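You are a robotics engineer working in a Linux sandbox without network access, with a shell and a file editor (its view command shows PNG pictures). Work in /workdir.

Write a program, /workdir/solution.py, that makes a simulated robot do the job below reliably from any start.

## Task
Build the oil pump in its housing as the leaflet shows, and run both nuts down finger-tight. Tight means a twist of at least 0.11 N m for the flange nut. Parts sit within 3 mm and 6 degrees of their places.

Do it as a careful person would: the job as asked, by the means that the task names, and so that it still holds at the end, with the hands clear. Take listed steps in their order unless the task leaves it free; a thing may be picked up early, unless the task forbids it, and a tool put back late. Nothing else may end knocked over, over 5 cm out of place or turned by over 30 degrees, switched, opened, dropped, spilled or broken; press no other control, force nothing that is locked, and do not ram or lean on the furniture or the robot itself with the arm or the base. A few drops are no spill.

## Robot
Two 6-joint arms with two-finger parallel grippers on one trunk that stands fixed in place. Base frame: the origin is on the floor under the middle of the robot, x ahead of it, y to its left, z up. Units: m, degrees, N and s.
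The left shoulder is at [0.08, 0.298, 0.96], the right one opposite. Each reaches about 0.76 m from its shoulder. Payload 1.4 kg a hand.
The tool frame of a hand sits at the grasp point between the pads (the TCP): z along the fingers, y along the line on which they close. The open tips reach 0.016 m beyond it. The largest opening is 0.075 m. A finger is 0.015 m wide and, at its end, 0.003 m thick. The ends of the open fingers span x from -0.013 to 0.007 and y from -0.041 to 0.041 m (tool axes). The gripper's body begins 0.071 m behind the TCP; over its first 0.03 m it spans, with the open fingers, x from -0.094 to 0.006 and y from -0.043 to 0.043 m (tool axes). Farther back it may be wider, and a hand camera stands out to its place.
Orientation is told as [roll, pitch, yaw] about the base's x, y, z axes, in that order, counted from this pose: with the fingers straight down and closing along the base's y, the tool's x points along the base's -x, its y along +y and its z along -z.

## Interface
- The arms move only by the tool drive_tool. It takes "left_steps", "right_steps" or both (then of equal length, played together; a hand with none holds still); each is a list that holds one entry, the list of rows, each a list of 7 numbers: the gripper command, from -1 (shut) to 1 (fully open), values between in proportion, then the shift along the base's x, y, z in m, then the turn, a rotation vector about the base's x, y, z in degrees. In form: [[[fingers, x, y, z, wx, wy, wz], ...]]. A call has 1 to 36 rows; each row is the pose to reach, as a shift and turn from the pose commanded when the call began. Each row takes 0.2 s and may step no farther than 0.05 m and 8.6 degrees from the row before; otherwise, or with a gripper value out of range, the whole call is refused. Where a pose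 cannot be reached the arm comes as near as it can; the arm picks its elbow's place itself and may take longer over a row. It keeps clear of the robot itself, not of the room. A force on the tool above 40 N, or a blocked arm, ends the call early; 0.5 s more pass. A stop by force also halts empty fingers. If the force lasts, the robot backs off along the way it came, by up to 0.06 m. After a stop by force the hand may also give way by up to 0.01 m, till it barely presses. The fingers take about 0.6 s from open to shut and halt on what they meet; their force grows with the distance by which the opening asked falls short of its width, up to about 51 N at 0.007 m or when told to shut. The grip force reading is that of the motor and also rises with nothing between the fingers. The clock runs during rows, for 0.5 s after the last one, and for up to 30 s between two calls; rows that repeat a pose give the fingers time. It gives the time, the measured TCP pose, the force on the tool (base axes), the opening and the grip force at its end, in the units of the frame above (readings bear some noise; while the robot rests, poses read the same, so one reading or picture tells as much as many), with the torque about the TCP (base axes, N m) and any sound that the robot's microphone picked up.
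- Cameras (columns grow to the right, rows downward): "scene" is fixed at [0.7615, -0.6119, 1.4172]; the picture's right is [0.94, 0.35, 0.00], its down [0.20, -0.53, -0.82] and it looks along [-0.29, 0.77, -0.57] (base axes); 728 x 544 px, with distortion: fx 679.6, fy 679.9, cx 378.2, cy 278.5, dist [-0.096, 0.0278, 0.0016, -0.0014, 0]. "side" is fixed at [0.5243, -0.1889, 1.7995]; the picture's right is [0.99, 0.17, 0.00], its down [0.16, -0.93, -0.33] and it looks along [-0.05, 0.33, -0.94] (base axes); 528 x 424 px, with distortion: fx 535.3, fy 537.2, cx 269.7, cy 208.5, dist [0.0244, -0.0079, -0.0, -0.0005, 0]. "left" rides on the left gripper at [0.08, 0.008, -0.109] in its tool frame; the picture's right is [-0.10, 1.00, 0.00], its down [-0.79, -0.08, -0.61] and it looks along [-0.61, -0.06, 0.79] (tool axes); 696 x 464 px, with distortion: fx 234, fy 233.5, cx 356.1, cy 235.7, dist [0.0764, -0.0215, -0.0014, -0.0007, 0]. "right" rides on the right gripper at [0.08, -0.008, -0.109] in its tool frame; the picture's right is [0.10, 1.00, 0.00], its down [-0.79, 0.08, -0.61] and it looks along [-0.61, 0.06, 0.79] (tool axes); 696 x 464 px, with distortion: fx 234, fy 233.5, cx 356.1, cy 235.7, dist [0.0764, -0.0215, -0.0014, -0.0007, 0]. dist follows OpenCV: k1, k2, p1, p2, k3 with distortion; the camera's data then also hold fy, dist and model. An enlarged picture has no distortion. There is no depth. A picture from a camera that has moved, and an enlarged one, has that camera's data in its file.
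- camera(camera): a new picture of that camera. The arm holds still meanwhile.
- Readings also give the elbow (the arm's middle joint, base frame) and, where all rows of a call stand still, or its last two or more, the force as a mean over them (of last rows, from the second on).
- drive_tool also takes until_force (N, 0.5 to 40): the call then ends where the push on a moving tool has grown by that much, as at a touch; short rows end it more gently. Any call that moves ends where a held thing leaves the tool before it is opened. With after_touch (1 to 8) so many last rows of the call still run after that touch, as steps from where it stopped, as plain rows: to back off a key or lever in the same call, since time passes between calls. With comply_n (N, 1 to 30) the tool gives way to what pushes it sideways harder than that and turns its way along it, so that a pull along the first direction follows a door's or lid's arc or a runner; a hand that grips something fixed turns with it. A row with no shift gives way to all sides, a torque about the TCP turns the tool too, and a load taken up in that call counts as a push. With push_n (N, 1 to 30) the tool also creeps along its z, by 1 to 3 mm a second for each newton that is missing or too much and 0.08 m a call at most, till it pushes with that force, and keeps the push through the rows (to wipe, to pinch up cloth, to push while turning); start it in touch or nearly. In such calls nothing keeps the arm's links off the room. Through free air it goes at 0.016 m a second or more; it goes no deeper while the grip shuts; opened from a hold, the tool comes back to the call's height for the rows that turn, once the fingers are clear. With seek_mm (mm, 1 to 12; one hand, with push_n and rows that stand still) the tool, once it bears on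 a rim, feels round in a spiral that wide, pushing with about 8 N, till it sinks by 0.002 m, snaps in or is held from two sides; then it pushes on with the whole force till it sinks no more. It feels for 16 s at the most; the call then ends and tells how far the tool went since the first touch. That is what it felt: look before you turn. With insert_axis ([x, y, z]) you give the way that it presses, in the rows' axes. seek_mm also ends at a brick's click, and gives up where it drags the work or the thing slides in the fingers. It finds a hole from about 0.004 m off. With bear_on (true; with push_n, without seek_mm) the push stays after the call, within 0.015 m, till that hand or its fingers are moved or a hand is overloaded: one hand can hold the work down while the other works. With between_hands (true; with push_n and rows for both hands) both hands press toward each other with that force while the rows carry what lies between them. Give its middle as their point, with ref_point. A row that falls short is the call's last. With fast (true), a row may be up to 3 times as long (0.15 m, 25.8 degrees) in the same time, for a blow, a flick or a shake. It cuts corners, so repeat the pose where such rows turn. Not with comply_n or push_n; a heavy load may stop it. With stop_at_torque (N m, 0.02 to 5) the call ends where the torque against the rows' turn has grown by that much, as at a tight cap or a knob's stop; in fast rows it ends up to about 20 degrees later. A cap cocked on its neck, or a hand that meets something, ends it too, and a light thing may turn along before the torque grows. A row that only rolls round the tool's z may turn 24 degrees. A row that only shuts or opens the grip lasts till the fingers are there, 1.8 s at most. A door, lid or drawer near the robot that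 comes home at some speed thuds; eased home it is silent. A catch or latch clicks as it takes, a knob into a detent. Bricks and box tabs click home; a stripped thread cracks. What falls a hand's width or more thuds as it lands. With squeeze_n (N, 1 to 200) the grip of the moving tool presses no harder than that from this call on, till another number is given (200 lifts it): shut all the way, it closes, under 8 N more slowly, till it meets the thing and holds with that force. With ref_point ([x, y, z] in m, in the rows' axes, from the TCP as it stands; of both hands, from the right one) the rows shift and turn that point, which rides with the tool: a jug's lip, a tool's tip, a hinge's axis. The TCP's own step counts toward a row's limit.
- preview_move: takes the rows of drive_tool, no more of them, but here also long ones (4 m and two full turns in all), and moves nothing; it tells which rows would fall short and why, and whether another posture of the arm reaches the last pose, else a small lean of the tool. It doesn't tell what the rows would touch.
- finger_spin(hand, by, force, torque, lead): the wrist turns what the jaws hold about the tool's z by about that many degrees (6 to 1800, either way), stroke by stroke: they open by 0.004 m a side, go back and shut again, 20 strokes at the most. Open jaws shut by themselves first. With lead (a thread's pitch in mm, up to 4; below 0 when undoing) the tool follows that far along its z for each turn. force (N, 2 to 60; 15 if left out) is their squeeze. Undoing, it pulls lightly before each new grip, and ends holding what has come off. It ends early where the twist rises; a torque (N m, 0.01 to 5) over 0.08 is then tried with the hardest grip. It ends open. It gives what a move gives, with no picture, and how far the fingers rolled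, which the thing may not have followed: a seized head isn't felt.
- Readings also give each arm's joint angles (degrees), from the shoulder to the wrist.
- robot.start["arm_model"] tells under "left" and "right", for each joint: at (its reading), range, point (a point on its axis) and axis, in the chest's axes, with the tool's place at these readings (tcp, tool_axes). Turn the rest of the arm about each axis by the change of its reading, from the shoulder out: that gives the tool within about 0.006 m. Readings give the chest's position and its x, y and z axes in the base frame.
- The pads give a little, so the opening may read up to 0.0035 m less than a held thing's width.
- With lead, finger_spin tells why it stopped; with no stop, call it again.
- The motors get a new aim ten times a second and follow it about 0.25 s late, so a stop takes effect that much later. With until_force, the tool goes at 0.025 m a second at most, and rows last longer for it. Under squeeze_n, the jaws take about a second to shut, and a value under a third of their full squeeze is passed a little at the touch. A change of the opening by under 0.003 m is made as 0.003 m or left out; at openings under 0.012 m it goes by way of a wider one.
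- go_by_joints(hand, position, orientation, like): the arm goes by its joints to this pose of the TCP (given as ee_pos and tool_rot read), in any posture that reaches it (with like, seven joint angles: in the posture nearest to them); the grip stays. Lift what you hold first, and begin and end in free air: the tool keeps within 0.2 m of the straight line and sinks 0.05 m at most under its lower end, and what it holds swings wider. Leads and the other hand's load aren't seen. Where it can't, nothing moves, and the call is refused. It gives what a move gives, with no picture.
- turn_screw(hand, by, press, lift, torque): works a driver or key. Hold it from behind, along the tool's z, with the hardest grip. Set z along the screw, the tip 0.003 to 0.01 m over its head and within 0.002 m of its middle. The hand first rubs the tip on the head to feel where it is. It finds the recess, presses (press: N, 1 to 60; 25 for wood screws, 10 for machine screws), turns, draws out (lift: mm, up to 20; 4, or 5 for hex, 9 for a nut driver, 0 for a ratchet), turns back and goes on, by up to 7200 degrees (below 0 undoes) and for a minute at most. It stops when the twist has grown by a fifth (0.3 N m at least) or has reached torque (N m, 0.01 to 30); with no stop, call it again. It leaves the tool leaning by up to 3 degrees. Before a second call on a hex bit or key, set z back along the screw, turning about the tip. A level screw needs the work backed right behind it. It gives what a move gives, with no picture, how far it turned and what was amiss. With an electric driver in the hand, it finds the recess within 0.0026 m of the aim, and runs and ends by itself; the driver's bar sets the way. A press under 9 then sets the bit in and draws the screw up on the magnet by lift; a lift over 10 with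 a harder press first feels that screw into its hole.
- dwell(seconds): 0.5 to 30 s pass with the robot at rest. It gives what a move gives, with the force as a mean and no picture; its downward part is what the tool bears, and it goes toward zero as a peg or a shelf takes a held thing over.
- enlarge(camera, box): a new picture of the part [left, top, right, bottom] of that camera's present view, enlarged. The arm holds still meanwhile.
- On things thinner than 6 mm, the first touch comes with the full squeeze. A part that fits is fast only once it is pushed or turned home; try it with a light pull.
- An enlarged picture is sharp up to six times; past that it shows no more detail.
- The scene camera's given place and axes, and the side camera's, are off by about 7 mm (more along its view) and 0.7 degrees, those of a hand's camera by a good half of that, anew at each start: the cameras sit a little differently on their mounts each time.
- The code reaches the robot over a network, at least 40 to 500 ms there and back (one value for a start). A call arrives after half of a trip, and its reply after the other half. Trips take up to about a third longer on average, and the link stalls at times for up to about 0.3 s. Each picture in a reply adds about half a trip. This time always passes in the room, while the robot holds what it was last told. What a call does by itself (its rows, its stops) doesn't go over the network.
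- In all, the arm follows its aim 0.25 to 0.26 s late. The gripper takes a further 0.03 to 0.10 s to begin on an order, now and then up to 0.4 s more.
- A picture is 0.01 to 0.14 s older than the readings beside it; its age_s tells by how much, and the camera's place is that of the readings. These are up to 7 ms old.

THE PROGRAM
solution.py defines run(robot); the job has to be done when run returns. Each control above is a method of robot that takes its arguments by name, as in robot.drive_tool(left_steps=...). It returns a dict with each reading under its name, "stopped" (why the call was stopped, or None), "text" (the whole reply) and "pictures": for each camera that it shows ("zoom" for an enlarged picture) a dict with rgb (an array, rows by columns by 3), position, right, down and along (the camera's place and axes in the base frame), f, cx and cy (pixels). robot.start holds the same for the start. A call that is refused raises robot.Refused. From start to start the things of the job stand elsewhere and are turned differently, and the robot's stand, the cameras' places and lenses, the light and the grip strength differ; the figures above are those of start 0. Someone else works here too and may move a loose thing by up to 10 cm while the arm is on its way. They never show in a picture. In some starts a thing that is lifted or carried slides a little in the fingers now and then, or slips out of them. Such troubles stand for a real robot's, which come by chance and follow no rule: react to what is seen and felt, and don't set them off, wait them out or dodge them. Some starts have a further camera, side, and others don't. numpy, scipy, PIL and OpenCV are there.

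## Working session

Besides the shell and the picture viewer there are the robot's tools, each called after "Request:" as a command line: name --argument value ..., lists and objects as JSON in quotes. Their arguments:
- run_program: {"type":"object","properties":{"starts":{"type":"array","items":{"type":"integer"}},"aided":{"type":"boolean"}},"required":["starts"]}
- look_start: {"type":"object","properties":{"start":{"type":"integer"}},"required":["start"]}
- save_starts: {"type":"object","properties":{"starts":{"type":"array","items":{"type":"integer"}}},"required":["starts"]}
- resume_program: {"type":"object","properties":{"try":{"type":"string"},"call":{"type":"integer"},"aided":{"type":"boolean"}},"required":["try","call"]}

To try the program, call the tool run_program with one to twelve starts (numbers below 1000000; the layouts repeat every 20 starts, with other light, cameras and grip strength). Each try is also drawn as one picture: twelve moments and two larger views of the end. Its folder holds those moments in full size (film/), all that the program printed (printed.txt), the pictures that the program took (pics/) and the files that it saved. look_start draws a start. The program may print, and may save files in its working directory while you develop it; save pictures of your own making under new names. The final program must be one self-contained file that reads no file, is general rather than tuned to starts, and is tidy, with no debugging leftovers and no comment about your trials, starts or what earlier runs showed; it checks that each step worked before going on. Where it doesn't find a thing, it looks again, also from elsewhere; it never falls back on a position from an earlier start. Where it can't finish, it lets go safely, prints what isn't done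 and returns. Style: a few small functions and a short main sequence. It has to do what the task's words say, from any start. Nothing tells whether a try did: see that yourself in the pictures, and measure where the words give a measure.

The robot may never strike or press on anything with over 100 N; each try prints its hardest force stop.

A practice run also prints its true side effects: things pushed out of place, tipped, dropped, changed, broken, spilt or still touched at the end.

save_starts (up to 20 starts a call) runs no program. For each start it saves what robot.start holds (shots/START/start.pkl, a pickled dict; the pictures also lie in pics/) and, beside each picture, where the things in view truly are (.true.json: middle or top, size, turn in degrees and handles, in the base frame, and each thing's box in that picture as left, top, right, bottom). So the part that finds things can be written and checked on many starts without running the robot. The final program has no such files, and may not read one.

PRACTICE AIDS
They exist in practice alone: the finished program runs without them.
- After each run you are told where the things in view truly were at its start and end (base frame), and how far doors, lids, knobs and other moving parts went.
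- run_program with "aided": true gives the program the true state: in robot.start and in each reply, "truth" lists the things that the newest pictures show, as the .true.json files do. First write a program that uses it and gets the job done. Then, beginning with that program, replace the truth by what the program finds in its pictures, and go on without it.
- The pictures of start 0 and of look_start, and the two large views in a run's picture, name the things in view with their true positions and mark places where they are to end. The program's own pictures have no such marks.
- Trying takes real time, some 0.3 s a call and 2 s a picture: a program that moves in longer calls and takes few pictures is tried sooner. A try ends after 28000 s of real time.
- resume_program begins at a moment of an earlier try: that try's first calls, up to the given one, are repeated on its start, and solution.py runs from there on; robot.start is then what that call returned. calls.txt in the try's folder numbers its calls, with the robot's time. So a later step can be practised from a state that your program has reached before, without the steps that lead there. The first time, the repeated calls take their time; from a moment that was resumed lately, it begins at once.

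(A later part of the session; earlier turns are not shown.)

```bash
cd /workdir; cat src/e_bench.py src/f_motion.py src/g_survey.py src/h_plan.py
```

```text
# ---------------------------------------------------------------- the bench

class FixedCamera:
    def __init__(self, robot, name):
        self.name, self.lens = name, View(robot.start['pictures'][name])
        self.camera, self.camera_cov, self.known = self.lens.pose, spread(12, 12, 0.6, 0.6), False

    def correct(self, camera, cov):
        self.camera, self.camera_cov, self.known = camera, cov, True


class Bench:
    """The robot's arms and cameras, and all that is known of the things before them."""

    def __init__(self, robot):
        self.robot = robot
        self.arms = [Arm(robot, name) for name in ('left', 'right')]
        self.cameras = [FixedCamera(robot, name) for name in ('side', 'scene') if name in robot.start['pictures']]
        self.parts, self.holder = pump_parts(), Part('holder', HOLDER, 'wood', 90)
        self.jig = None

    @property
    def viewers(self):
        return self.arms + [camera for camera in self.cameras if camera.known]

    @property
    def loose(self):
        return [part for part in (*self.parts, self.holder) if not part.seated]

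    def other(self, arm):
        return self.arms[arm is self.arms[0]]

    def yaw_of(self, pose):
        return heading((inv(self.jig) @ pose)[:, X])

    def things(self, without=None):
        known = [(p.body, p.pose) for p in (*self.parts, self.holder) if p is not without] + [(JIG, self.jig)]
        return [thing for thing in known if thing[1] is not None]

    def landmarks(self):
        """What the cameras take their bearings on, and what may hide it, in the jig's frame."""
        firm = [JIG] + [part.body for part in self.parts if part.seated and part.body is COVER]
        return placed(inv(self.jig), [(body if body in firm else Screen(body), pose) for body, pose in self.things()])

    def obstacles(self, without=None, also=()):
        """A function that tells how far points are from all known things, the leaflet and the next workplace."""
        tree = cKDTree(np.vstack([moved(pose, body.skin) for body, pose in (*self.things(without), *also)]))

        def distance(points, limit):
            x, y, z = np.moveaxis(moved(inv(self.jig), points), -1, 0)
            leaflet = np.max([abs(x) - 0.2, LEAFLET + 0.3 * z - y, z - 0.27], axis=0)
            neighbour = np.max([NEIGHBOUR[X] - x, NEIGHBOUR[Y] - y, z - 0.05], axis=0)
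            nearest = tree.query(points, distance_upper_bound=limit)[0]
            return np.min([nearest, leaflet, neighbour], axis=0).clip(0, limit)

        return distance

    def look(self, viewer, points=None):
        """A new picture from an arm or a fixed camera, enlarged to some points if they are given."""
        if points is None:
            view = View(self.robot.camera(camera=viewer.name)['pictures'][viewer.name])
        else:
            pixels, size = viewer.lens.lens(moved(inv(viewer.camera), points)), viewer.lens.size
            half = np.clip(np.ptp(pixels, axis=0) / 2 + 6, size / 14, size / 2)
            centre = np.clip((pixels.min(0) + pixels.max(0)) / 2, half, size - half)
            corners = np.r_[centre - half, centre + half].astype(int).tolist()
            view = View(self.robot.enlarge(camera=viewer.name, box=corners)['pictures']['zoom'])
        view.pose = viewer.camera
        for arm in self.arms:
            view.hands += placed(arm.tool, hand_blocks(arm.width + arm.holds * MM)[:-1 if arm is viewer else None])
        return view

    def take_bearing(self, viewer, view):
        """Corrects a view, and the knowledge of its camera, by where the jig shows in it."""
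        at_jig = adjoint(shift(*-self.jig[:3, 3]) @ view.pose)
        cov = 4 * at_jig @ viewer.camera_cov @ at_jig.T + spread(3, 3, 0.6, 0.6)
        rough = locate([view], self.landmarks(), self.jig, cov, (), min(3 * np.sqrt(np.trace(cov[:3, :3])), 0.08))
        fit = fit_edges([view], self.landmarks(), rough.pose, cov, (), (12, 8, 5, 3, 2))
        note('bearing', viewer.name, fit.quality, gap(self.jig, fit.pose))  # DEV
        if fit.quality < 0.5:
            snap('nobearing', [view], placed(fit.pose, self.landmarks()))  # DEV
            return False
        view.pose = self.jig @ inv(fit.pose) @ view.pose
        viewer.correct(view.pose, inv(at_jig) @ fit.cov @ inv(at_jig).T)
        return True

    def look_around(self, *arms):
        """Whole pictures from some arms, which take their bearings on them, and from the fixed cameras."""
        views = [self.look(viewer) for viewer in self.viewers if viewer in (*arms, *self.cameras)]
        for arm, view in zip(arms, views):
            self.take_bearing(arm, view)
        return views

    def look_at_pump(self, viewers, part):
        """Enlarged views of the housing and of a part near it, from the viewers that get their bearings."""
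        region = np.vstack([part.around(5 * MM), moved(self.jig, layers(CASING, PLATE, DECK) * MM)])
        views = [self.look(viewer, region) for viewer in viewers]
        return [view for viewer, view in zip(viewers, views) if self.take_bearing(viewer, view)]

    def refit(self, views, part, cov, reach, least=1):
        """Updates a part's pose from some views; False unless at least so many of them show it."""
        rough = locate(views, part.things, part.pose, cov, self.things(part), reach)
        fit = locate(views, part.things, rough.pose, cov, self.things(part), reach)
        note('refit', part.name, np.round(fit.shares, 2), gap(part.pose, fit.pose))  # DEV
        snap('refit ' + part.name, views, placed(fit.pose, part.things), self.things(part))  # DEV
        shown = fit.quality > 0.45 and len(fit.shares) >= least
        if shown:
            part.pose = fit.pose
        return shown


# ---------------------------------------------------------------- getting about

def hand_pose(point, yaw, tilt):
    """The tool at a point, its camera side turned away from `yaw` and its fingers leaning toward it."""
    return shift(*point) @ turn(Z, yaw) @ turn(Y, -tilt) @ DOWN


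def clearance(obstacles, poses, skin):
    """How near a hand comes to anything in each pose; parts far from the fingers count as nearer."""
    points, margin = moved(poses, skin), 0.03 * np.maximum(norm(skin, axis=1) - 0.04, 0)
    return np.minimum(obstacles(points, 0.03) - margin, 3 * (points[..., Z] - BENCH_HEIGHT - 2 * margin)).min(-1)


def joint_path(arm, start, end):
    way = gap(arm.nominal(start), arm.nominal(end))
    t = np.linspace(0, 1, int(max(norm(way[:3]) / 0.025, abs(end - start).max() / (5 * DEG))) + 4)[1:, None]
    return start + (end - start) * t * t * (3 - 2 * t)


def passing_angles(arm, poses):
    """Joint angles for poses on the way; where the arm does not reach one, the fingers lean as far as it takes."""
    leans = np.arange(-40, 41) * DEG
    outward = np.array([shift(*at) @ turn(Z, heading(at - arm.shoulder[:3, 3])) for at in poses[:, :3, 3]])
    angles = arm.model.angles_for(outward @ turn(Y, leans[:, None]) @ inv(outward) @ poses)
    strain = abs(leans)[:, None] - 20 * np.minimum(joint_room(angles) + 2 * DEG, 0)
    return np.clip(angles[strain.argmin(0), range(len(poses))], JOINT_RANGE[0] - 3 * DEG, JOINT_RANGE[1] + 2 * DEG)


def travel(bench, arm, goal):
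    """Moves the hand up, across and down to a pose, as high as it takes to clear everything."""
    skin = np.vstack([OPEN_HAND] + ([moved(arm.hold, arm.part.body.skin)] if arm.part else []))[::2]
    start, obstacles = arm.tool, bench.obstacles(arm.part)
    for level in np.arange(0.05 if arm.part else 0.1, 0.3, 0.015) + BENCH_HEIGHT:
        lifted, above = (raised(pose, max(level - pose[Z, 3], 0)) for pose in (start, goal))
        across = joint_path(arm, *passing_angles(arm, np.array([lifted, above])))
        if clearance(obstacles, arm.model.frames((across, 0))[6], skin).min() > 18 * MM:
            break
    up, down = (passing_angles(arm, pose_path(a, b, 9 * MM)) if abs(a - b).max() > MM else []
                for a, b in ((start, lifted), (above, goal)))
    arm.follow(np.array([*up, *across, *down]))
    note('travel', arm.name, level, gap(arm.tool, goal))  # DEV


def home_pose(arm):
    """Clear of the work, with the hand's camera overlooking it."""
    return hand_pose((0.3, 0.49 * arm.sign, 1.0), 5 * DEG * arm.sign, 18 * DEG)


def go_home(bench, *arms):
    for arm in arms:
        if norm(gap(arm.tool, home_pose(arm))[:3]) > 0.03:
            travel(bench, arm, home_pose(arm))
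            arm.set_jaws(OPEN)
            arm.aim_known = False


def viewpoint(arm, target, aside, slant, distance):
    """The tool pose from which the hand's camera sees a point clear of its own fingers; angles in degrees."""
    yaw = heading(target - arm.shoulder[:3, 3]) + aside * DEG * arm.sign
    eye = hand_pose(target, yaw, slant * DEG) @ shift(z=-distance)
    return hand_pose(eye[:3, 3], yaw, (slant - 20) * DEG) @ shift(*-arm.model.mount[:3, 3])


def face(bench, arm, target, aside, slant, distance):
    """Brings a hand's camera to bear on a point, at more of a slant if the arm is too short."""
    for extra in range(0, 44, 4):
        pose = viewpoint(arm, target, aside, min(slant + extra, 64), distance + extra * 3 * MM)
        if joint_room(arm.model.angles_for(pose)) > 5 * DEG:
            break
    travel(bench, arm, pose)


def find_fingers(bench, arm):
    """Finds how the camera sits on a hand, from where it sees the fingers."""
    things = [(finger_edges(arm.width), SAME)]
    view = bench.look(arm, moved(arm.tool, box((0, 0.015), (-0.065, 0.065), (-0.04, 0.03))))
    view.pose, view.hands = arm.model.mount, []
    starts = [shift(*view.pose[:3, Z] * depth * MM) for depth in (-8, 0, 8)]
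    starts = [shift(*view.slide(placed(start, things), (), 18 * MM)[1]) @ start for start in starts]
    fit = best(fit_edges([view], things, start, spread(4, 4, 0.3, 0.3), prior=SAME) for start in starts)
    note('fingers', fit.quality, untwist(fit.pose))  # DEV
    if fit.quality > 0.6:
        arm.model.set_mount(inv(fit.pose) @ arm.model.mount, fit.cov)
    return fit.quality > 0.6


def calibrate(bench, arm):
    """Looks at the fingers, and at the jig from several sides."""
    mounted = False
    for sight in (0, 50, 0.4), (50, 35, 0.3), (0, 25, 0.28), (-50, 35, 0.3), (15, 62, 0.34):
        face(bench, arm, raised(bench.jig, 0.03)[:3, 3], *sight)
        mounted = mounted or find_fingers(bench, arm)
        bench.take_bearing(arm, bench.look(arm))
    return mounted and len(arm.model.sightings) >= 3


# ---------------------------------------------------------------- finding things

GRID_STEP = 3 * MM


def grid(xs, ys):
    return np.stack(np.meshgrid(np.arange(*xs, GRID_STEP), np.arange(*ys, GRID_STEP), [0.0]), -1)[:, :, 0]


def votes(seen, colour):
    """From the colours seen by some views: near 1 where they agree on this one, near -1 where on the bare bench."""
    seen = np.array(seen)
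    return ((seen == colour).sum(0) - (seen == 'bench').sum(0)) / ((seen != '').sum(0) + 0.5)


def spots_of(floor, score, size):
    """The points of a grid where blobs of about some size have their middles, the strongest first."""
    score = ndimage.gaussian_filter(score.clip(0), size / GRID_STEP)
    score += 0.1 * ndimage.gaussian_filter(score, 3 * size / GRID_STEP)
    peaks = (score == ndimage.maximum_filter(score, int(4 * size / GRID_STEP))) & (score > 0.07)
    note('spots', np.sort(score[peaks])[::-1][:8].round(2).tolist())  # DEV
    return floor[peaks][np.argsort(-score[peaks])]


def recognise(bench, views, body, guesses):
    """How well the views show a body near any of some poses, and where."""
    things, blockers, reach = [(body, SAME)], bench.things(), min(0.8 * body.radius + 5 * MM, 0.06)
    ranked = sorted(guesses, key=lambda pose: -sum(view.slide([(body, pose)], blockers, reach)[0] for view in views))
    fits = max(([locate([view], things, pose, spread(20, 0.5, 1, 8), blockers, reach) for view in views]
                for pose in ranked[:3]), key=lambda fits: sum(fit.quality for fit in fits))
    note('recognise', round(body.radius * 1e3), [round(f.quality, 2) for f in fits], [(f.pose[:3, 3] * 1e3).round().tolist() for f in fits])  # DEV
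    snap(f'recognise {round(body.radius * 1e3)}', views, [(body, best(fits).pose)], blockers)  # DEV
    pose = best(fits).pose
    weights = [fit.quality ** 8 * view.leverage(pose)[:2, :2] + 1e-9 * np.eye(2) for fit, view in zip(fits, views)]
    middle = np.linalg.solve(sum(weights), sum(weight @ fit.pose[:2, 3] for weight, fit in zip(weights, fits)))
    shown, whole = (sum(len(view.outline([(body, pose)], some)[0]) for view in views) for some in (blockers, ()))
    return np.mean([fit.quality for fit in fits]) * (shown > 0.5 * whole), shift(*middle - pose[:2, 3]) @ pose


def jig_at(bench, viewer, view, spot):
    """The jig's pose, if it is at a spot and an enlarged picture tells clearly which way round it stands."""
    _, rough = recognise(bench, [view], JIG, shift(*spot) @ turn(Z, np.arange(0, 360, 9) * DEG))
    close = bench.look(viewer, moved(rough, JIG.skin * 1.3))
    close.hands = []  # what is hidden has to count against both ways alike
    ways = shift(*rough[:2, 3], BENCH_HEIGHT) @ turn(Z, heading(rough[:, X]) + np.array([0, np.pi]))
    scores = [locate([close], [(JIG, SAME)], way, spread(20, 20, 2, 4), (), 0.01).quality for way in ways]
    note('ways', scores)  # DEV
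    return ways[np.argmax(scores)] if max(scores) > max(0.72, min(scores) + 0.08) else None


def find_jig(bench):
    """Finds the housing by its navy plate, with the arms drawn aside if they hide it."""
    floor = grid((0.2, 0.9), (-0.6, 0.6)) + (0, 0, BENCH_HEIGHT)
    for back, viewers in (None, bench.cameras), (0.09, bench.cameras), (0, bench.arms):
        for arm in () if back is None else bench.arms:
            parked = shift(-back, 0.7 * back * arm.sign, -0.5 * back) @ home_pose(arm)
            arm.follow(joint_path(arm, arm.angles, arm.model.angles_for(parked)))
        for viewer in viewers:
            view = bench.look(viewer)
            for spot in spots_of(floor, votes([view.colours(floor, ())], 'navy'), 0.045)[:3]:
                bench.jig = jig_at(bench, viewer, view, spot)
                if bench.jig is not None:
                    return True
    raise Trouble('the pump housing is not to be seen')


def register_cameras(bench):
    for camera in bench.cameras:
        if not camera.known:
            bench.take_bearing(camera, bench.look(camera, moved(bench.jig, JIG.skin * 1.3)))


def forget_moved(bench, views):
    """Forgets the places of loose things where the views show the bare bench; True if there are any."""
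    places = {part: moved(part.pose, 0.7 * part.body.skin + 0.3 * part.body.middle)
              for part in bench.loose if part.pose is not None}
    for part, core in places.items():
        note('vote', part.name, votes([view.colours(core, bench.things(part)) for view in views], part.colour).mean())  # DEV
        if votes([view.colours(core, bench.things(part)) for view in views], part.colour).mean() < -0.05:
            part.pose = None
    return any(part.pose is None for part in places)


def name_spot(bench, views, spot, parts, enough):
    """Looks closely at a spot with the two cameras that see it best; the part that is there gets its pose."""
    middle, size = spot + (0, 0, 8 * MM), 1.5 * max(part.body.radius for part in parts) + 0.01
    patch = middle + box(*[np.linspace(-6, 6, 4) * MM] * 3)
    rim = spot + layers(ring(size), 0)
    merit = [np.mean(view.colours(patch, bench.things()) == parts[0].colour) * view.pixels_per_metre(shift(*spot))
             * np.isin(view.colours(rim, ()), ('bench', 'navy')).mean() for view in views]
    close = [bench.look(bench.viewers[i], middle + box((-size, size), (-size, size), (0, size)))
             for i in np.argsort(merit)[-2:] if merit[i] > 0]
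    if close:
        kinds = {p.body: p for p in sorted(parts, key=lambda p: -norm(seat_pose(bench, p)[:3, 3] - spot))}
        quality, pose, part = max(((*recognise(bench, close, body, part.rests(spot)), part)
                                   for body, part in kinds.items()), key=lambda found: found[0])
        if quality > enough * (0.82 if part.body is SPRING else 1):  # a spring's outline has gaps
            part.pose = pose


def unexplained_spots(bench, views, colour, size):
    """Where the views show blobs of a colour on this workplace that no known thing accounts for."""
    places = grid((-0.48, 0.45), (-0.36, LEAFLET))
    floor = moved(bench.jig, places)
    floor[..., Z] += np.max([body.heights(moved(inv(at), floor))
                             for body, at in bench.things() if body in (JIG, HOLDER)], axis=0)
    probes = floor + (0, 0, 10 * MM)
    rays = [probes - view.pose[:3, 3] for view in views]
    seen = np.array([view.colours(probes - 9 * MM * ray / ray[..., Z:], bench.things())
                     for view, ray in zip(views, rays)])
    bare = (seen == 'bench').any(0)
    on_bench = np.any([np.minimum(bare.cumsum(i), bare.sum(i, keepdims=True) - bare.cumsum(i)) > 9 for i in (0, 1)], 0)
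    ours = (places[..., X] < NEIGHBOUR[X]) | (places[..., Y] < NEIGHBOUR[Y])
    stands_out = (colour != 'grey') | (floor[..., Z] < BENCH_HEIGHT + 20 * MM)
    return spots_of(floor, votes(seen, colour) * on_bench * ours * stands_out, size)


def find_missing(bench, views, enough):
    """Examines the spots that have the colour of a missing thing."""
    for colour in 'wood', 'grey', 'blue', 'yellow':
        kin = [part for part in bench.loose if part.colour == colour and part.pose is None]
        for spot in unexplained_spots(bench, views, colour, 0.25 * min(p.body.radius for p in kin))[:10] if kin else ():
            missing = [part for part in kin if part.pose is None]
            if missing and not any(part.covers(spot) for part in kin if part not in missing):
                name_spot(bench, views, spot, missing, enough)


def survey(bench, wanted):
    """Checks that the loose things are where they were, and looks for those that are not, also from nearer by."""
    for ahead, enough in (None, 0.7), (0.42, 0.65), (0.6, 0.55):
        for arm in bench.arms if ahead else ():
            face(bench, arm, np.array([ahead, 0.2 * arm.sign, BENCH_HEIGHT]), -20, 30, 0.36)
        register_cameras(bench)
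        views = bench.look_around(*bench.arms)
        forget_moved(bench, views)
        find_missing(bench, views, enough)
        snap('survey', views, bench.things())  # DEV
        audit(bench)  # DEV
        if all(part.pose is not None for part in bench.loose):
            break
    go_home(bench, *bench.arms)
    if wanted.pose is None:
        raise Trouble(f'the {wanted.name} is not to be seen')


# ---------------------------------------------------------------- choosing grips

SPINS = np.arange(0, 360, 6)
TILTS = np.r_[-90, -78, -42:42:6, 42:64:3, 78:115:12]  # those near 90 are for parts that lie on their side
JAW_GAP = 12 * MM
TRUNK_FRONT = 0.175


def grips_on(part):
    """All tool poses on a part, by spin about its axis and by tilt of the fingers."""
    leaning = turn(Y, -TILTS * DEG) @ DOWN
    tips = moved(leaning, box(FINGER[0, 1:3], [0], FINGER[0, :1]) * MM)
    leaning[:, X, 3] = np.where(TILTS > 0, 4.6 * MM - tips[..., X].max(1), -3.8 * MM - tips[..., X].min(1))
    leaning[:, Z, 3] = -tips[..., Z].min(1)
    leaning[abs(TILTS) > 70, Z, 3] += 12 * MM * (part.body is INNER_ROTOR)  # the fingers have to clear its lobes
    return shift(*np.r_[part.axis, part.tips] * MM) @ turn(Z, SPINS * DEG)[:, None] @ leaning


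def grip_costs(bench, part, pose, obstacles, fine=False):
    """How awkward each grip is for each arm, with the part at a pose; `fine` work wants a well bent elbow."""
    tools = pose @ grips_on(part)
    angles, higher = np.array([[arm.model.angles_for(raised(tools, up)) for arm in bench.arms] for up in (0, 0.035)])
    room = np.minimum(joint_room(angles), joint_room(higher)) + 2 * DEG
    usable = (room > 0).any(0) & (abs(tools[..., Z, Y]) < 0.3) & (tools[..., Z, Z] < -0.3)
    usable &= moved(tools, np.vstack(hand_corners(OPEN)) * MM)[..., X].min(-1) > TRUNK_FRONT
    clear = np.zeros(usable.shape)
    clear[usable] = clearance(obstacles, tools[usable], hand_skin(part.width * MM + JAW_GAP))
    cost = (4.2 * np.exp(-room / (6 * DEG)) + (1 + 3 * fine) * np.exp((JOINT_RANGE[0, 2] - angles[..., 2]) / (25 * DEG))
            + (angles[..., 5] / (70 * DEG)) ** 2 + ((TILTS - 22) / 25) ** 2 + 30 * np.exp(-clear / (2.5 * MM))
            + (tools[..., Z, Y] / 0.1) ** 2 + 20 * (TILTS < -60))
    for tried in part.tried:
        cost += 2 * np.exp(-norm((tools - tried) * [2, 2, 2, 50], axis=(-2, -1)) ** 2)
    return np.where((room > 0) & (clear > 1 * MM), cost, np.inf)


def off_flats(part):
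    """A nut is best taken by its flats."""
    return 1.0 * ((SPINS % 60 != 30) & (part.body is NUT))[:, None]


def seat_pose(bench, part, height=None, yaw=0.0):
    x, y, z = part.seat
    return bench.jig @ shift(x * MM, y * MM, (z if height is None else height) * MM) @ turn(Z, yaw)


def turned_stations(bench, part, pose, obstacles, step, fine=False):
    """(pose, grip costs) of an upright part, turned in steps of some degrees about the axis of its grips."""
    costs, axis = grip_costs(bench, part, pose, obstacles, fine), shift(*np.multiply(part.axis, MM))
    return [(pose @ axis @ turn(Z, yaw * DEG) @ inv(axis), np.roll(costs, -yaw // 6, axis=1))
            for yaw in range(0, 360, step)]


def free_spots(obstacles, radius):
    """A few clear places on the bench, apart from each other, the most central first."""
    spots, chosen = box(np.arange(0.32, 0.6, 0.02), np.arange(-0.3, 0.31, 0.02), [BENCH_HEIGHT]), []
    room = obstacles(spots, radius)
    for spot in sorted(spots[room == room.max()], key=lambda spot: norm(spot[:2] - (0.36, 0))):
        if all(norm(spot - other) > 0.11 for other in chosen):
            chosen.append(spot)
    return chosen[:7]


def layovers(bench, part, start, obstacles, room):
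    """Stations on the bench where a part can be taken anew: standing, or lying as it does now but turned."""
    stations = []
    for spot in free_spots(obstacles, part.body.radius + room):
        stations += turned_stations(bench, part, shift(*spot), obstacles, 12)
        for yaw in SPINS[::5] if part.lies else ():
            pose = shift(*spot[:2]) @ turn(Z, yaw * DEG) @ shift(*-start[:2, 3]) @ start
            pose = raised(pose, BENCH_HEIGHT - moved(pose, part.body.skin)[:, Z].min())
            stations.append((pose, grip_costs(bench, part, pose, obstacles)))
    return stations


@dataclass
class Leg:
    """One carry of a part."""
    part: Part
    arm: Arm
    grip: np.ndarray
    start: np.ndarray
    goal: np.ndarray
    to_seat: bool
    cost: float


def easiest_leg(bench, part, start, obstacles, seats, stops):
    take, stations = grip_costs(bench, part, start, obstacles) + off_flats(part), seats + stops
    totals = np.array([take + costs for _, costs in stations])
    goal, arm, spin, tilt = np.unravel_index(totals.argmin(), totals.shape)
    note('plan', part.name, totals.min(), bench.arms[arm].name, SPINS[spin], TILTS[tilt], goal < len(seats), stations[goal][0][:3, 3])  # DEV
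    grip = grips_on(part)[spin, tilt]
    return Leg(part, bench.arms[arm], grip, start, stations[goal][0], goal < len(seats), totals.min())


def leg_to_seat(bench, part, start):
    """The first leg of the easiest way to the seat."""
    obstacles = bench.obstacles(part)
    seats = turned_stations(bench, part, seat_pose(bench, part, part.release + 6), obstacles,
                            part.period if part.keyed else 6, fine=True)
    leg = easiest_leg(bench, part, start, obstacles, seats, [])
    if leg.cost < 8:
        return leg
    places, stops = layovers(bench, part, start, obstacles, 0.03), []
    for _ in range(2):
        onward = np.min([costs for _, costs in seats + stops], axis=0) + off_flats(part)
        stops = [(pose, costs + (costs + onward).min() + 2) for pose, costs in places]
    return easiest_leg(bench, part, start, obstacles, seats, stops)


def leg_aside(bench, part):
    obstacles = bench.obstacles(part)
    return easiest_leg(bench, part, part.pose, obstacles, [], layovers(bench, part, part.pose, obstacles, 0.06))


def plan_leg(bench, part):
    """The next carry toward seating a part; if other parts hem it in, one of them is set aside first."""
    onward = min((leg_to_seat(bench, part, start) for start in part.equivalents), key=lambda leg: leg.cost)
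    crowd = [other for other in bench.parts if other is not part and not other.seated and other.pose is not None
             and norm(moved(part.pose, part.body.skin) - other.pose[:3, 3], axis=1).min() < other.body.radius + 0.04]
    for leg in itertools.chain([onward], (leg_aside(bench, other) for other in crowd)):
        if leg.cost < np.inf:
            leg.part.pose = leg.start
            return leg
    raise part.lost('cannot be gripped where it is')
```

```bash
cd /workdir; cat src/i_handle.py src/j_nuts.py src/k_main.py
```

```text
# ---------------------------------------------------------------- taking and placing

def look_closely(bench, arm, part, doubt):
    """Measures a part that may be `doubt` millimetres off against the hand; if the pump hides it, the pump instead."""
    if in_sight(moved(part.pose, part.body.skin), arm.camera[:3, 3], bench.things(part)).mean() < 0.5:
        bench.take_bearing(arm, bench.look(arm))
        return
    view = bench.look(arm, part.around(4 * doubt * MM))
    if not bench.refit([view], part, spread(1, 0.5, 0.3, 3) * doubt ** 2, 4 * doubt * MM):
        raise part.lost('is not where it was')


def pick(bench, arm, part, grip):
    above = moved(part.pose, part.body.skin)[:, Z].max() - (part.pose @ grip)[Z, 3] + 28 * MM
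    arm.opening = part.width * MM + JAW_GAP
    part.tried += part.pose @ grip,
    travel(bench, arm, raised(part.pose @ grip, above))
    if forget_moved(bench, bench.look_around(arm)):
        raise Trouble('something has been moved')
    look_closely(bench, arm, part, 4)
    arm.settle(raised(part.pose @ grip, above), across=1.2, up=4, tilt=1.5)
    arm.glide(raised(part.pose @ grip, 1 * MM), free=False)
    look_closely(bench, arm, part, 1.5)
    arm.settle(raised(part.pose @ grip, -1.3 * MM * part.lies))  # well below its widest, or it rolls away
    note('at grip', gap(arm.tool, part.pose @ grip))  # DEV
    if norm(gap(arm.tool, part.pose @ grip)[:3]) > 3.5 * MM:
        raise part.lost('does not get between the fingers')
    hold = inv(arm.tool) @ part.pose
    arm.set_jaws(0)
    note('shut', arm.width, gap(arm.tool, part.pose @ grip))  # DEV
    if abs(arm.width / MM - part.width) > 3.5:
        arm.set_jaws(part.width * MM + JAW_GAP)
        raise part.lost('was missed by the grip')
    arm.part, arm.hold, arm.origin = part, hold, part.pose
    arm.glide(raised(arm.tool, 15 * MM))


def let_go(arm):
    arm.set_jaws(arm.width + 10 * MM)
    arm.part = None
    arm.glide(raised(arm.tool, 0.04))


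def watch(bench, arm, pose):
    """Brings the free hand's camera to where it best sees the held part at a pose, well clear of the other arm."""
    watcher, tool, target = bench.other(arm), pose @ inv(arm.hold), pose[:3, 3]
    blockers = placed(tool, hand_blocks(arm.width)) + bench.things(arm.part)
    limbs, obstacles = cKDTree(arm.skeleton(arm.angles)), bench.obstacles()

    def merit(lookout):
        angles, eye = watcher.model.angles_for(lookout), (lookout @ watcher.model.mount)[:3, 3]
        body = watcher.skeleton(angles)
        free = joint_room(angles) > 5 * DEG and limbs.query(body)[0].min() > 0.12 and obstacles(body, 1).min() > 0.05
        crossing = norm(np.cross(unit(eye - target), unit(arm.camera[:3, 3] - target)))
        return free * crossing * in_sight(moved(pose, arm.part.body.skin[::3]), eye, blockers).mean()

    lookouts = [viewpoint(watcher, target, *sight) for sight in box(range(-45, 46, 15), (42, 52, 62), [0.38])]
    travel(bench, watcher, max([home_pose(watcher), *lookouts], key=merit))


def measure_held(bench, arm):
    """Finds how the part sits in the hand, with both hands' cameras."""
    part = arm.part
    part.pose = arm.carried
    views = bench.look_at_pump(bench.arms, part)
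    part.pose = arm.carried
    if not (arm.holds and bench.refit(views, part, spread(4, 2.5, 5, 5), 12 * MM)):
        raise Trouble(f'the {part.name} is not seen in the hand')
    arm.hold = inv(arm.tool) @ part.pose


def check_reach(arm, pose):
    if joint_room(arm.model.angles_for(pose @ inv(arm.hold))) < -5 * DEG:
        raise Trouble(f'the {arm.part.name} has slid too far in the fingers')


def line_up(bench, arm, gate):
    """Brings the held part to hover just over a pose, in steps that teach the friction for those that follow."""
    check_reach(arm, gate)
    for height in 12, 8, 4:
        arm.glide(raised(gate, height * MM) @ inv(arm.hold), 2 * MM)
    for _ in range(5):
        arm.settle(raised(gate, 2.5 * MM), arm.hold, across=0.4, up=1.2, tilt=0.6)
        measure_held(bench, arm)
        check_reach(arm, gate)
        miss = gap(arm.part.pose, gate)
        note('hover', miss)  # DEV
        if norm(miss[:2]) < 0.6 * MM and norm(miss[3:]) < 1.5 * DEG:
            break


def lower(arm, goal):
    """Leads the held part down to a pose in short steps, with a wiggle if it catches; False if it stays caught."""
    def lead_to(height, angle=0):
        arm.glide(raised(goal, height) @ turn(Z, angle * DEG) @ inv(arm.hold), 2 * MM, free=False)
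        note('down', height, angle, gap(arm.carried, goal), arm.reply[arm.name + '_wrist_force'])  # DEV
        return gap(goal, arm.carried)[Z]

    wiggles = (0, 2, -2, 0) if arm.part.keyed else (0, -8, -16)
    for height in np.arange(0, gap(goal, arm.carried)[Z] - 2 * MM, 4 * MM)[::-1]:
        caught = lead_to(height) > height + (3.2 if height == 0 else 6) * MM
        skidded = norm(gap(goal, arm.carried)[:2]) > 5 * MM
        if skidded or caught and all(lead_to(height - 2 * MM, angle) > height + 3.2 * MM for angle in wiggles):
            return False
    return True


def pass_gate(bench, arm, gate, goal):
    """Leads the held part through one pose down to another; after a miss it aims a little the other way."""
    allowance = SAME
    for _ in range(5):
        line_up(bench, arm, allowance @ gate)
        if lower(arm, allowance @ goal):
            return
        allowance = shift(*0.5 * MM * unit(gap(arm.carried, goal)[:2]))
    raise Trouble(f'the {arm.part.name} does not go in')


def mesh_angle(bench):
    """How far the inner rotor has to be turned to mesh with the outer one, as that has come to lie."""
    outer, inner = bench.parts[:2]
    views = bench.look_at_pump(bench.arms, outer)
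    outer.pose = best(fit_edges(views, outer.things, seat_pose(bench, outer, yaw=yaw * DEG), spread(0.3, 0.3, 0.3, 10),
                                bench.things(outer)) for yaw in range(0, outer.period, 12)).pose
    note('mesh', bench.yaw_of(outer.pose) / DEG)  # DEV
    return wrapped(bench.yaw_of(outer.pose), outer.period * DEG) * inner.period / outer.period


def insert(bench, arm, goal):
    """Leads the held part through each of its gates and lets it go; `goal` tells how it is to be turned."""
    part, yaw = arm.part, bench.yaw_of(goal)
    travel(bench, arm, seat_pose(bench, part, part.gates[0] + 16, yaw) @ inv(arm.hold))
    watch(bench, arm, seat_pose(bench, part, part.gates[0], yaw))
    measure_held(bench, arm)
    if part.body is INNER_ROTOR:
        yaw += mesh_angle(bench)
    elif not part.keyed:
        yaw = bench.yaw_of(part.pose)
    for gate, depth in zip(part.gates, [*np.subtract(part.gates[:-1], 8), part.release]):
        pass_gate(bench, arm, seat_pose(bench, part, gate, yaw), seat_pose(bench, part, depth, yaw))
    if part.body is INNER_ROTOR:
        arm.glide(seat_pose(bench, part, part.release, bench.yaw_of(goal)) @ inv(arm.hold), free=False)
    part.pose = seat_pose(bench, part, yaw=bench.yaw_of(arm.carried))
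    let_go(arm)


def set_down(bench, arm, goal):
    """Puts the held part on the bench, to be looked for afresh."""
    part = arm.part
    travel(bench, arm, raised(goal, 18 * MM) @ inv(arm.hold))
    part.pose = arm.carried
    if bench.refit([bench.look(arm, part.around(10 * MM))], part, spread(2, 2, 4, 4), 10 * MM):
        arm.hold = inv(arm.tool) @ part.pose
    arm.settle(raised(goal, 12 * MM), arm.hold, across=1.5, up=4, tilt=1)
    arm.glide(raised(goal, -5 * MM) @ inv(arm.hold), 2 * MM, free=False)
    note('set down', gap(arm.carried, goal))  # DEV
    let_go(arm)
    part.pose = None


def look_over(bench, arm, part):
    """Measures a part on the pump, from other sides if need be; False if it is not to be seen.

    Parts in their bores show only from above; those on top are measured from two sides, to get their height.
    """
    on_top, views = part.seat[Z] >= DECK, []
    for aside, slant in [(30, 40), (-30, 40), (0, 16)] if on_top else [(0, 16), (40, 16), (-40, 16)]:
        face(bench, arm, seat_pose(bench, part, DECK)[:3, 3], aside, slant, 0.26)
        views = (views if on_top else []) + bench.look_at_pump(bench.arms, part)
        if bench.refit(views, part, spread(1, 6, 4, 12), 12 * MM, least=1 + on_top):
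            return True
    return False


def check_seated(bench, arm, part):
    """Whether a part that was let go has come to rest in its seat."""
    seat = part.pose
    if not look_over(bench, arm, part):
        raise part.lost('is not seen in its seat')
    miss = gap(seat, part.pose)
    askew = part.body in (INNER_ROTOR, COVER) and abs(wrapped(bench.yaw_of(part.pose) / DEG, part.period)) > 3.5
    return norm(miss[:3]) < 2.5 * MM and norm(miss[3:5]) < 5 * DEG and not askew


def bring(bench, part):
    """Takes a part one leg of the way to its seat; True once it is there."""
    survey(bench, part)
    leg = plan_leg(bench, part)
    pick(bench, leg.arm, leg.part, leg.grip)
    (insert if leg.to_seat else set_down)(bench, leg.arm, leg.goal)
    go_home(bench, bench.other(leg.arm))
    part.seated = leg.to_seat and check_seated(bench, leg.arm, part)
    return part.seated


# ---------------------------------------------------------------- running a nut down

PITCH, NUT_HOME = 1.25, 51.3
TIGHT = 0.42  # N m as read; up to 0.2 of that is the wrist's own friction


def plan_strokes(bench, nut):
    """The arm, the grip at which a stroke ends, and the longest stroke that pays."""
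    obstacles = bench.obstacles(nut, also=[(INNER_ROTOR, raised(bench.parts[1].pose, 7 * MM))])
    costs = grip_costs(bench, nut, seat_pose(bench, nut, NUT_HOME + 5), obstacles, fine=True)
    costs += 0.4 * np.maximum(TILTS - 40, 0)  # flat fingers swing wide
    spans = 60, 120, 180
    totals = np.array([np.mean([np.roll(costs, -i, axis=1) for i in range(-1, span // 6 + 1)], axis=0) + 600 / span
                       for span in spans])
    span, arm, spin, tilt = np.unravel_index(totals.argmin(), totals.shape)
    note('strokes', totals.min(), arm, spans[span], SPINS[spin], TILTS[tilt])  # DEV
    if totals.min() == np.inf:
        raise Trouble(f'there is no room to turn the {nut.name}')
    return bench.arms[arm], grips_on(nut)[spin, tilt], spans[span] * DEG


class Spanner:
    """A hand at work on a nut. Angles count anticlockwise about the stud, from where a stroke ends."""
    OPENING = 28 * MM

    def __init__(self, bench, nut):
        self.bench, self.nut = bench, nut
        self.arm, self.grip, self.span = plan_strokes(bench, nut)

    @property
    def height(self):
        return (self.nut.pose[Z, 3] - BENCH_HEIGHT) / MM

    @property
    def angle(self):
        return wrapped(heading(self.arm.tool[:, Y]) - heading(self.tool_at(self.span / 2)[:, Y])) + self.span / 2

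    def tool_at(self, angle, above=0):
        return seat_pose(self.bench, self.nut, self.height + above, angle) @ self.grip

    def flats_near(self, angle):
        return angle + wrapped(heading(self.nut.pose[:, X]) - heading(self.tool_at(angle)[:, Y]), 60 * DEG)

    def swing(self, angle, step=7.5, **options):
        angles = np.linspace(self.angle, angle, int(abs(angle - self.angle) / (step * DEG)) + 2)[1:]
        return self.arm.follow(self.arm.model.angles_for(self.tool_at(angles)), **options)

    def inspect(self):
        views = self.bench.look_at_pump([self.arm], self.nut)
        self.bench.refit(views, self.nut, spread(0.2, 1, 0.3, 10), 4 * MM)

    def approach(self):
        self.arm.opening = self.OPENING
        self.nut.tried += tuple(self.tool_at(np.linspace(0, self.span, 3)))
        travel(self.bench, self.arm, self.tool_at(self.span, 20))
        self.inspect()
        self.arm.settle(self.tool_at(self.span, 16), across=1.5, up=4, tilt=1.5)
        self.arm.glide(self.tool_at(self.span))

    def take_hold(self):
        self.swing(self.flats_near(self.span - 24 * DEG))
        self.inspect()
        self.arm.settle(self.tool_at(self.flats_near(self.angle)), across=1.3, up=1.2, tilt=1.5)
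        self.arm.set_jaws(0)
        if abs(self.arm.width / MM - self.nut.width) > 3.5:
            raise Trouble(f'the grip missed the {self.nut.name}')

    def tighten(self):
        """Leans on the nut a little more at a time; True if it stands up to the full twist."""
        stud, tool = seat_pose(self.bench, self.nut), self.arm.tool
        for extra in range(2, 21, 2):
            angles = self.arm.model.angles_for(np.array([tool, stud @ turn(Z, -extra * DEG) @ inv(stud) @ tool]))
            self.arm.send([angles[1] + self.arm.leads(np.sign(angles[1] - angles[0]))] * 2)
            note('tighten', extra, self.angle / DEG, self.arm.reply[self.arm.name + '_torque'], self.arm.width)  # DEV
            if self.arm.reply[f'{self.arm.name}_torque'][Z] > TIGHT:
                return True
        return False

    def stroke(self):
        """Turns the nut on by one stroke; True if it was tight almost from the start."""
        self.take_hold()
        start, nearly_home = self.angle, self.height < NUT_HOME + 1
        try:
            stopped = self.swing(0, 3.5 if nearly_home else 7.5, free=False, stop_at_torque=0.15)
            return stopped and self.tighten() and start - self.angle < 30 * DEG
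        finally:
            turned = self.angle - start
            note('stroke', self.height, start / DEG, self.angle / DEG, self.arm.width)  # DEV
            self.nut.pose = self.nut.pose @ turn(Z, turned) @ shift(z=PITCH * MM * turned / (2 * np.pi))
            self.arm.set_jaws(self.OPENING)


def run_down(bench, nut):
    """Runs a nut down its stud; True if it is then tight and lies on the cover."""
    survey(bench, nut)
    spanner = Spanner(bench, nut)
    spanner.approach()
    tight = any(spanner.stroke() for _ in range(45))
    seen = tight and look_over(bench, spanner.arm, nut)
    note('final height', spanner.height)  # DEV
    return seen and spanner.height < NUT_HOME + 1.2


# ---------------------------------------------------------------- the job

def stand_back(bench):
    """Takes both hands home. A part that is still held is put back; one that has dropped is to be looked for."""
    for arm in sorted(bench.arms, key=lambda arm: arm.holds):
        if arm.holds:
            set_down(bench, arm, arm.origin)
        if arm.part:
            arm.part.pose = None
        if arm.opening == 0:
            let_go(arm)
        go_home(bench, arm)
    return True


def persist(bench, step, *things):
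    """Repeats a step, each time from the hands' home, until it has worked; False if it never does."""
    for _ in range(10):
        try:
            if bench.jig is not None:
                stand_back(bench)
            if step(bench, *things):
                return True
        except (Trouble, bench.robot.Refused) as trouble:
            print(f'Setback: {trouble}')
            note('TROUBLE', trouble)  # DEV
    return False


def run(robot):
    robot = Log(robot)  # DEV
    bench = Bench(robot)
    steps = [('find the housing', find_jig),
             *[(f'calibrate the {arm.name} arm', calibrate, arm) for arm in bench.arms],
             *[(f'fit the {part.name}', bring, part) for part in bench.parts],
             *[(f'tighten the {nut.name}', run_down, nut) for nut in bench.parts[-2:]]]
    steps = trim(steps)  # DEV
    while steps and persist(bench, *steps[0][1:]):
        note('DONE', steps[0][0])  # DEV
        steps.pop(0)
    undone = [step[0] for step in steps]
    if bench.jig is not None and not persist(bench, stand_back):
        undone.append('take the hands away')
    print(f'Not done: {", ".join(undone)}.' if undone else 'The pump is built and both nuts are tight.')
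```

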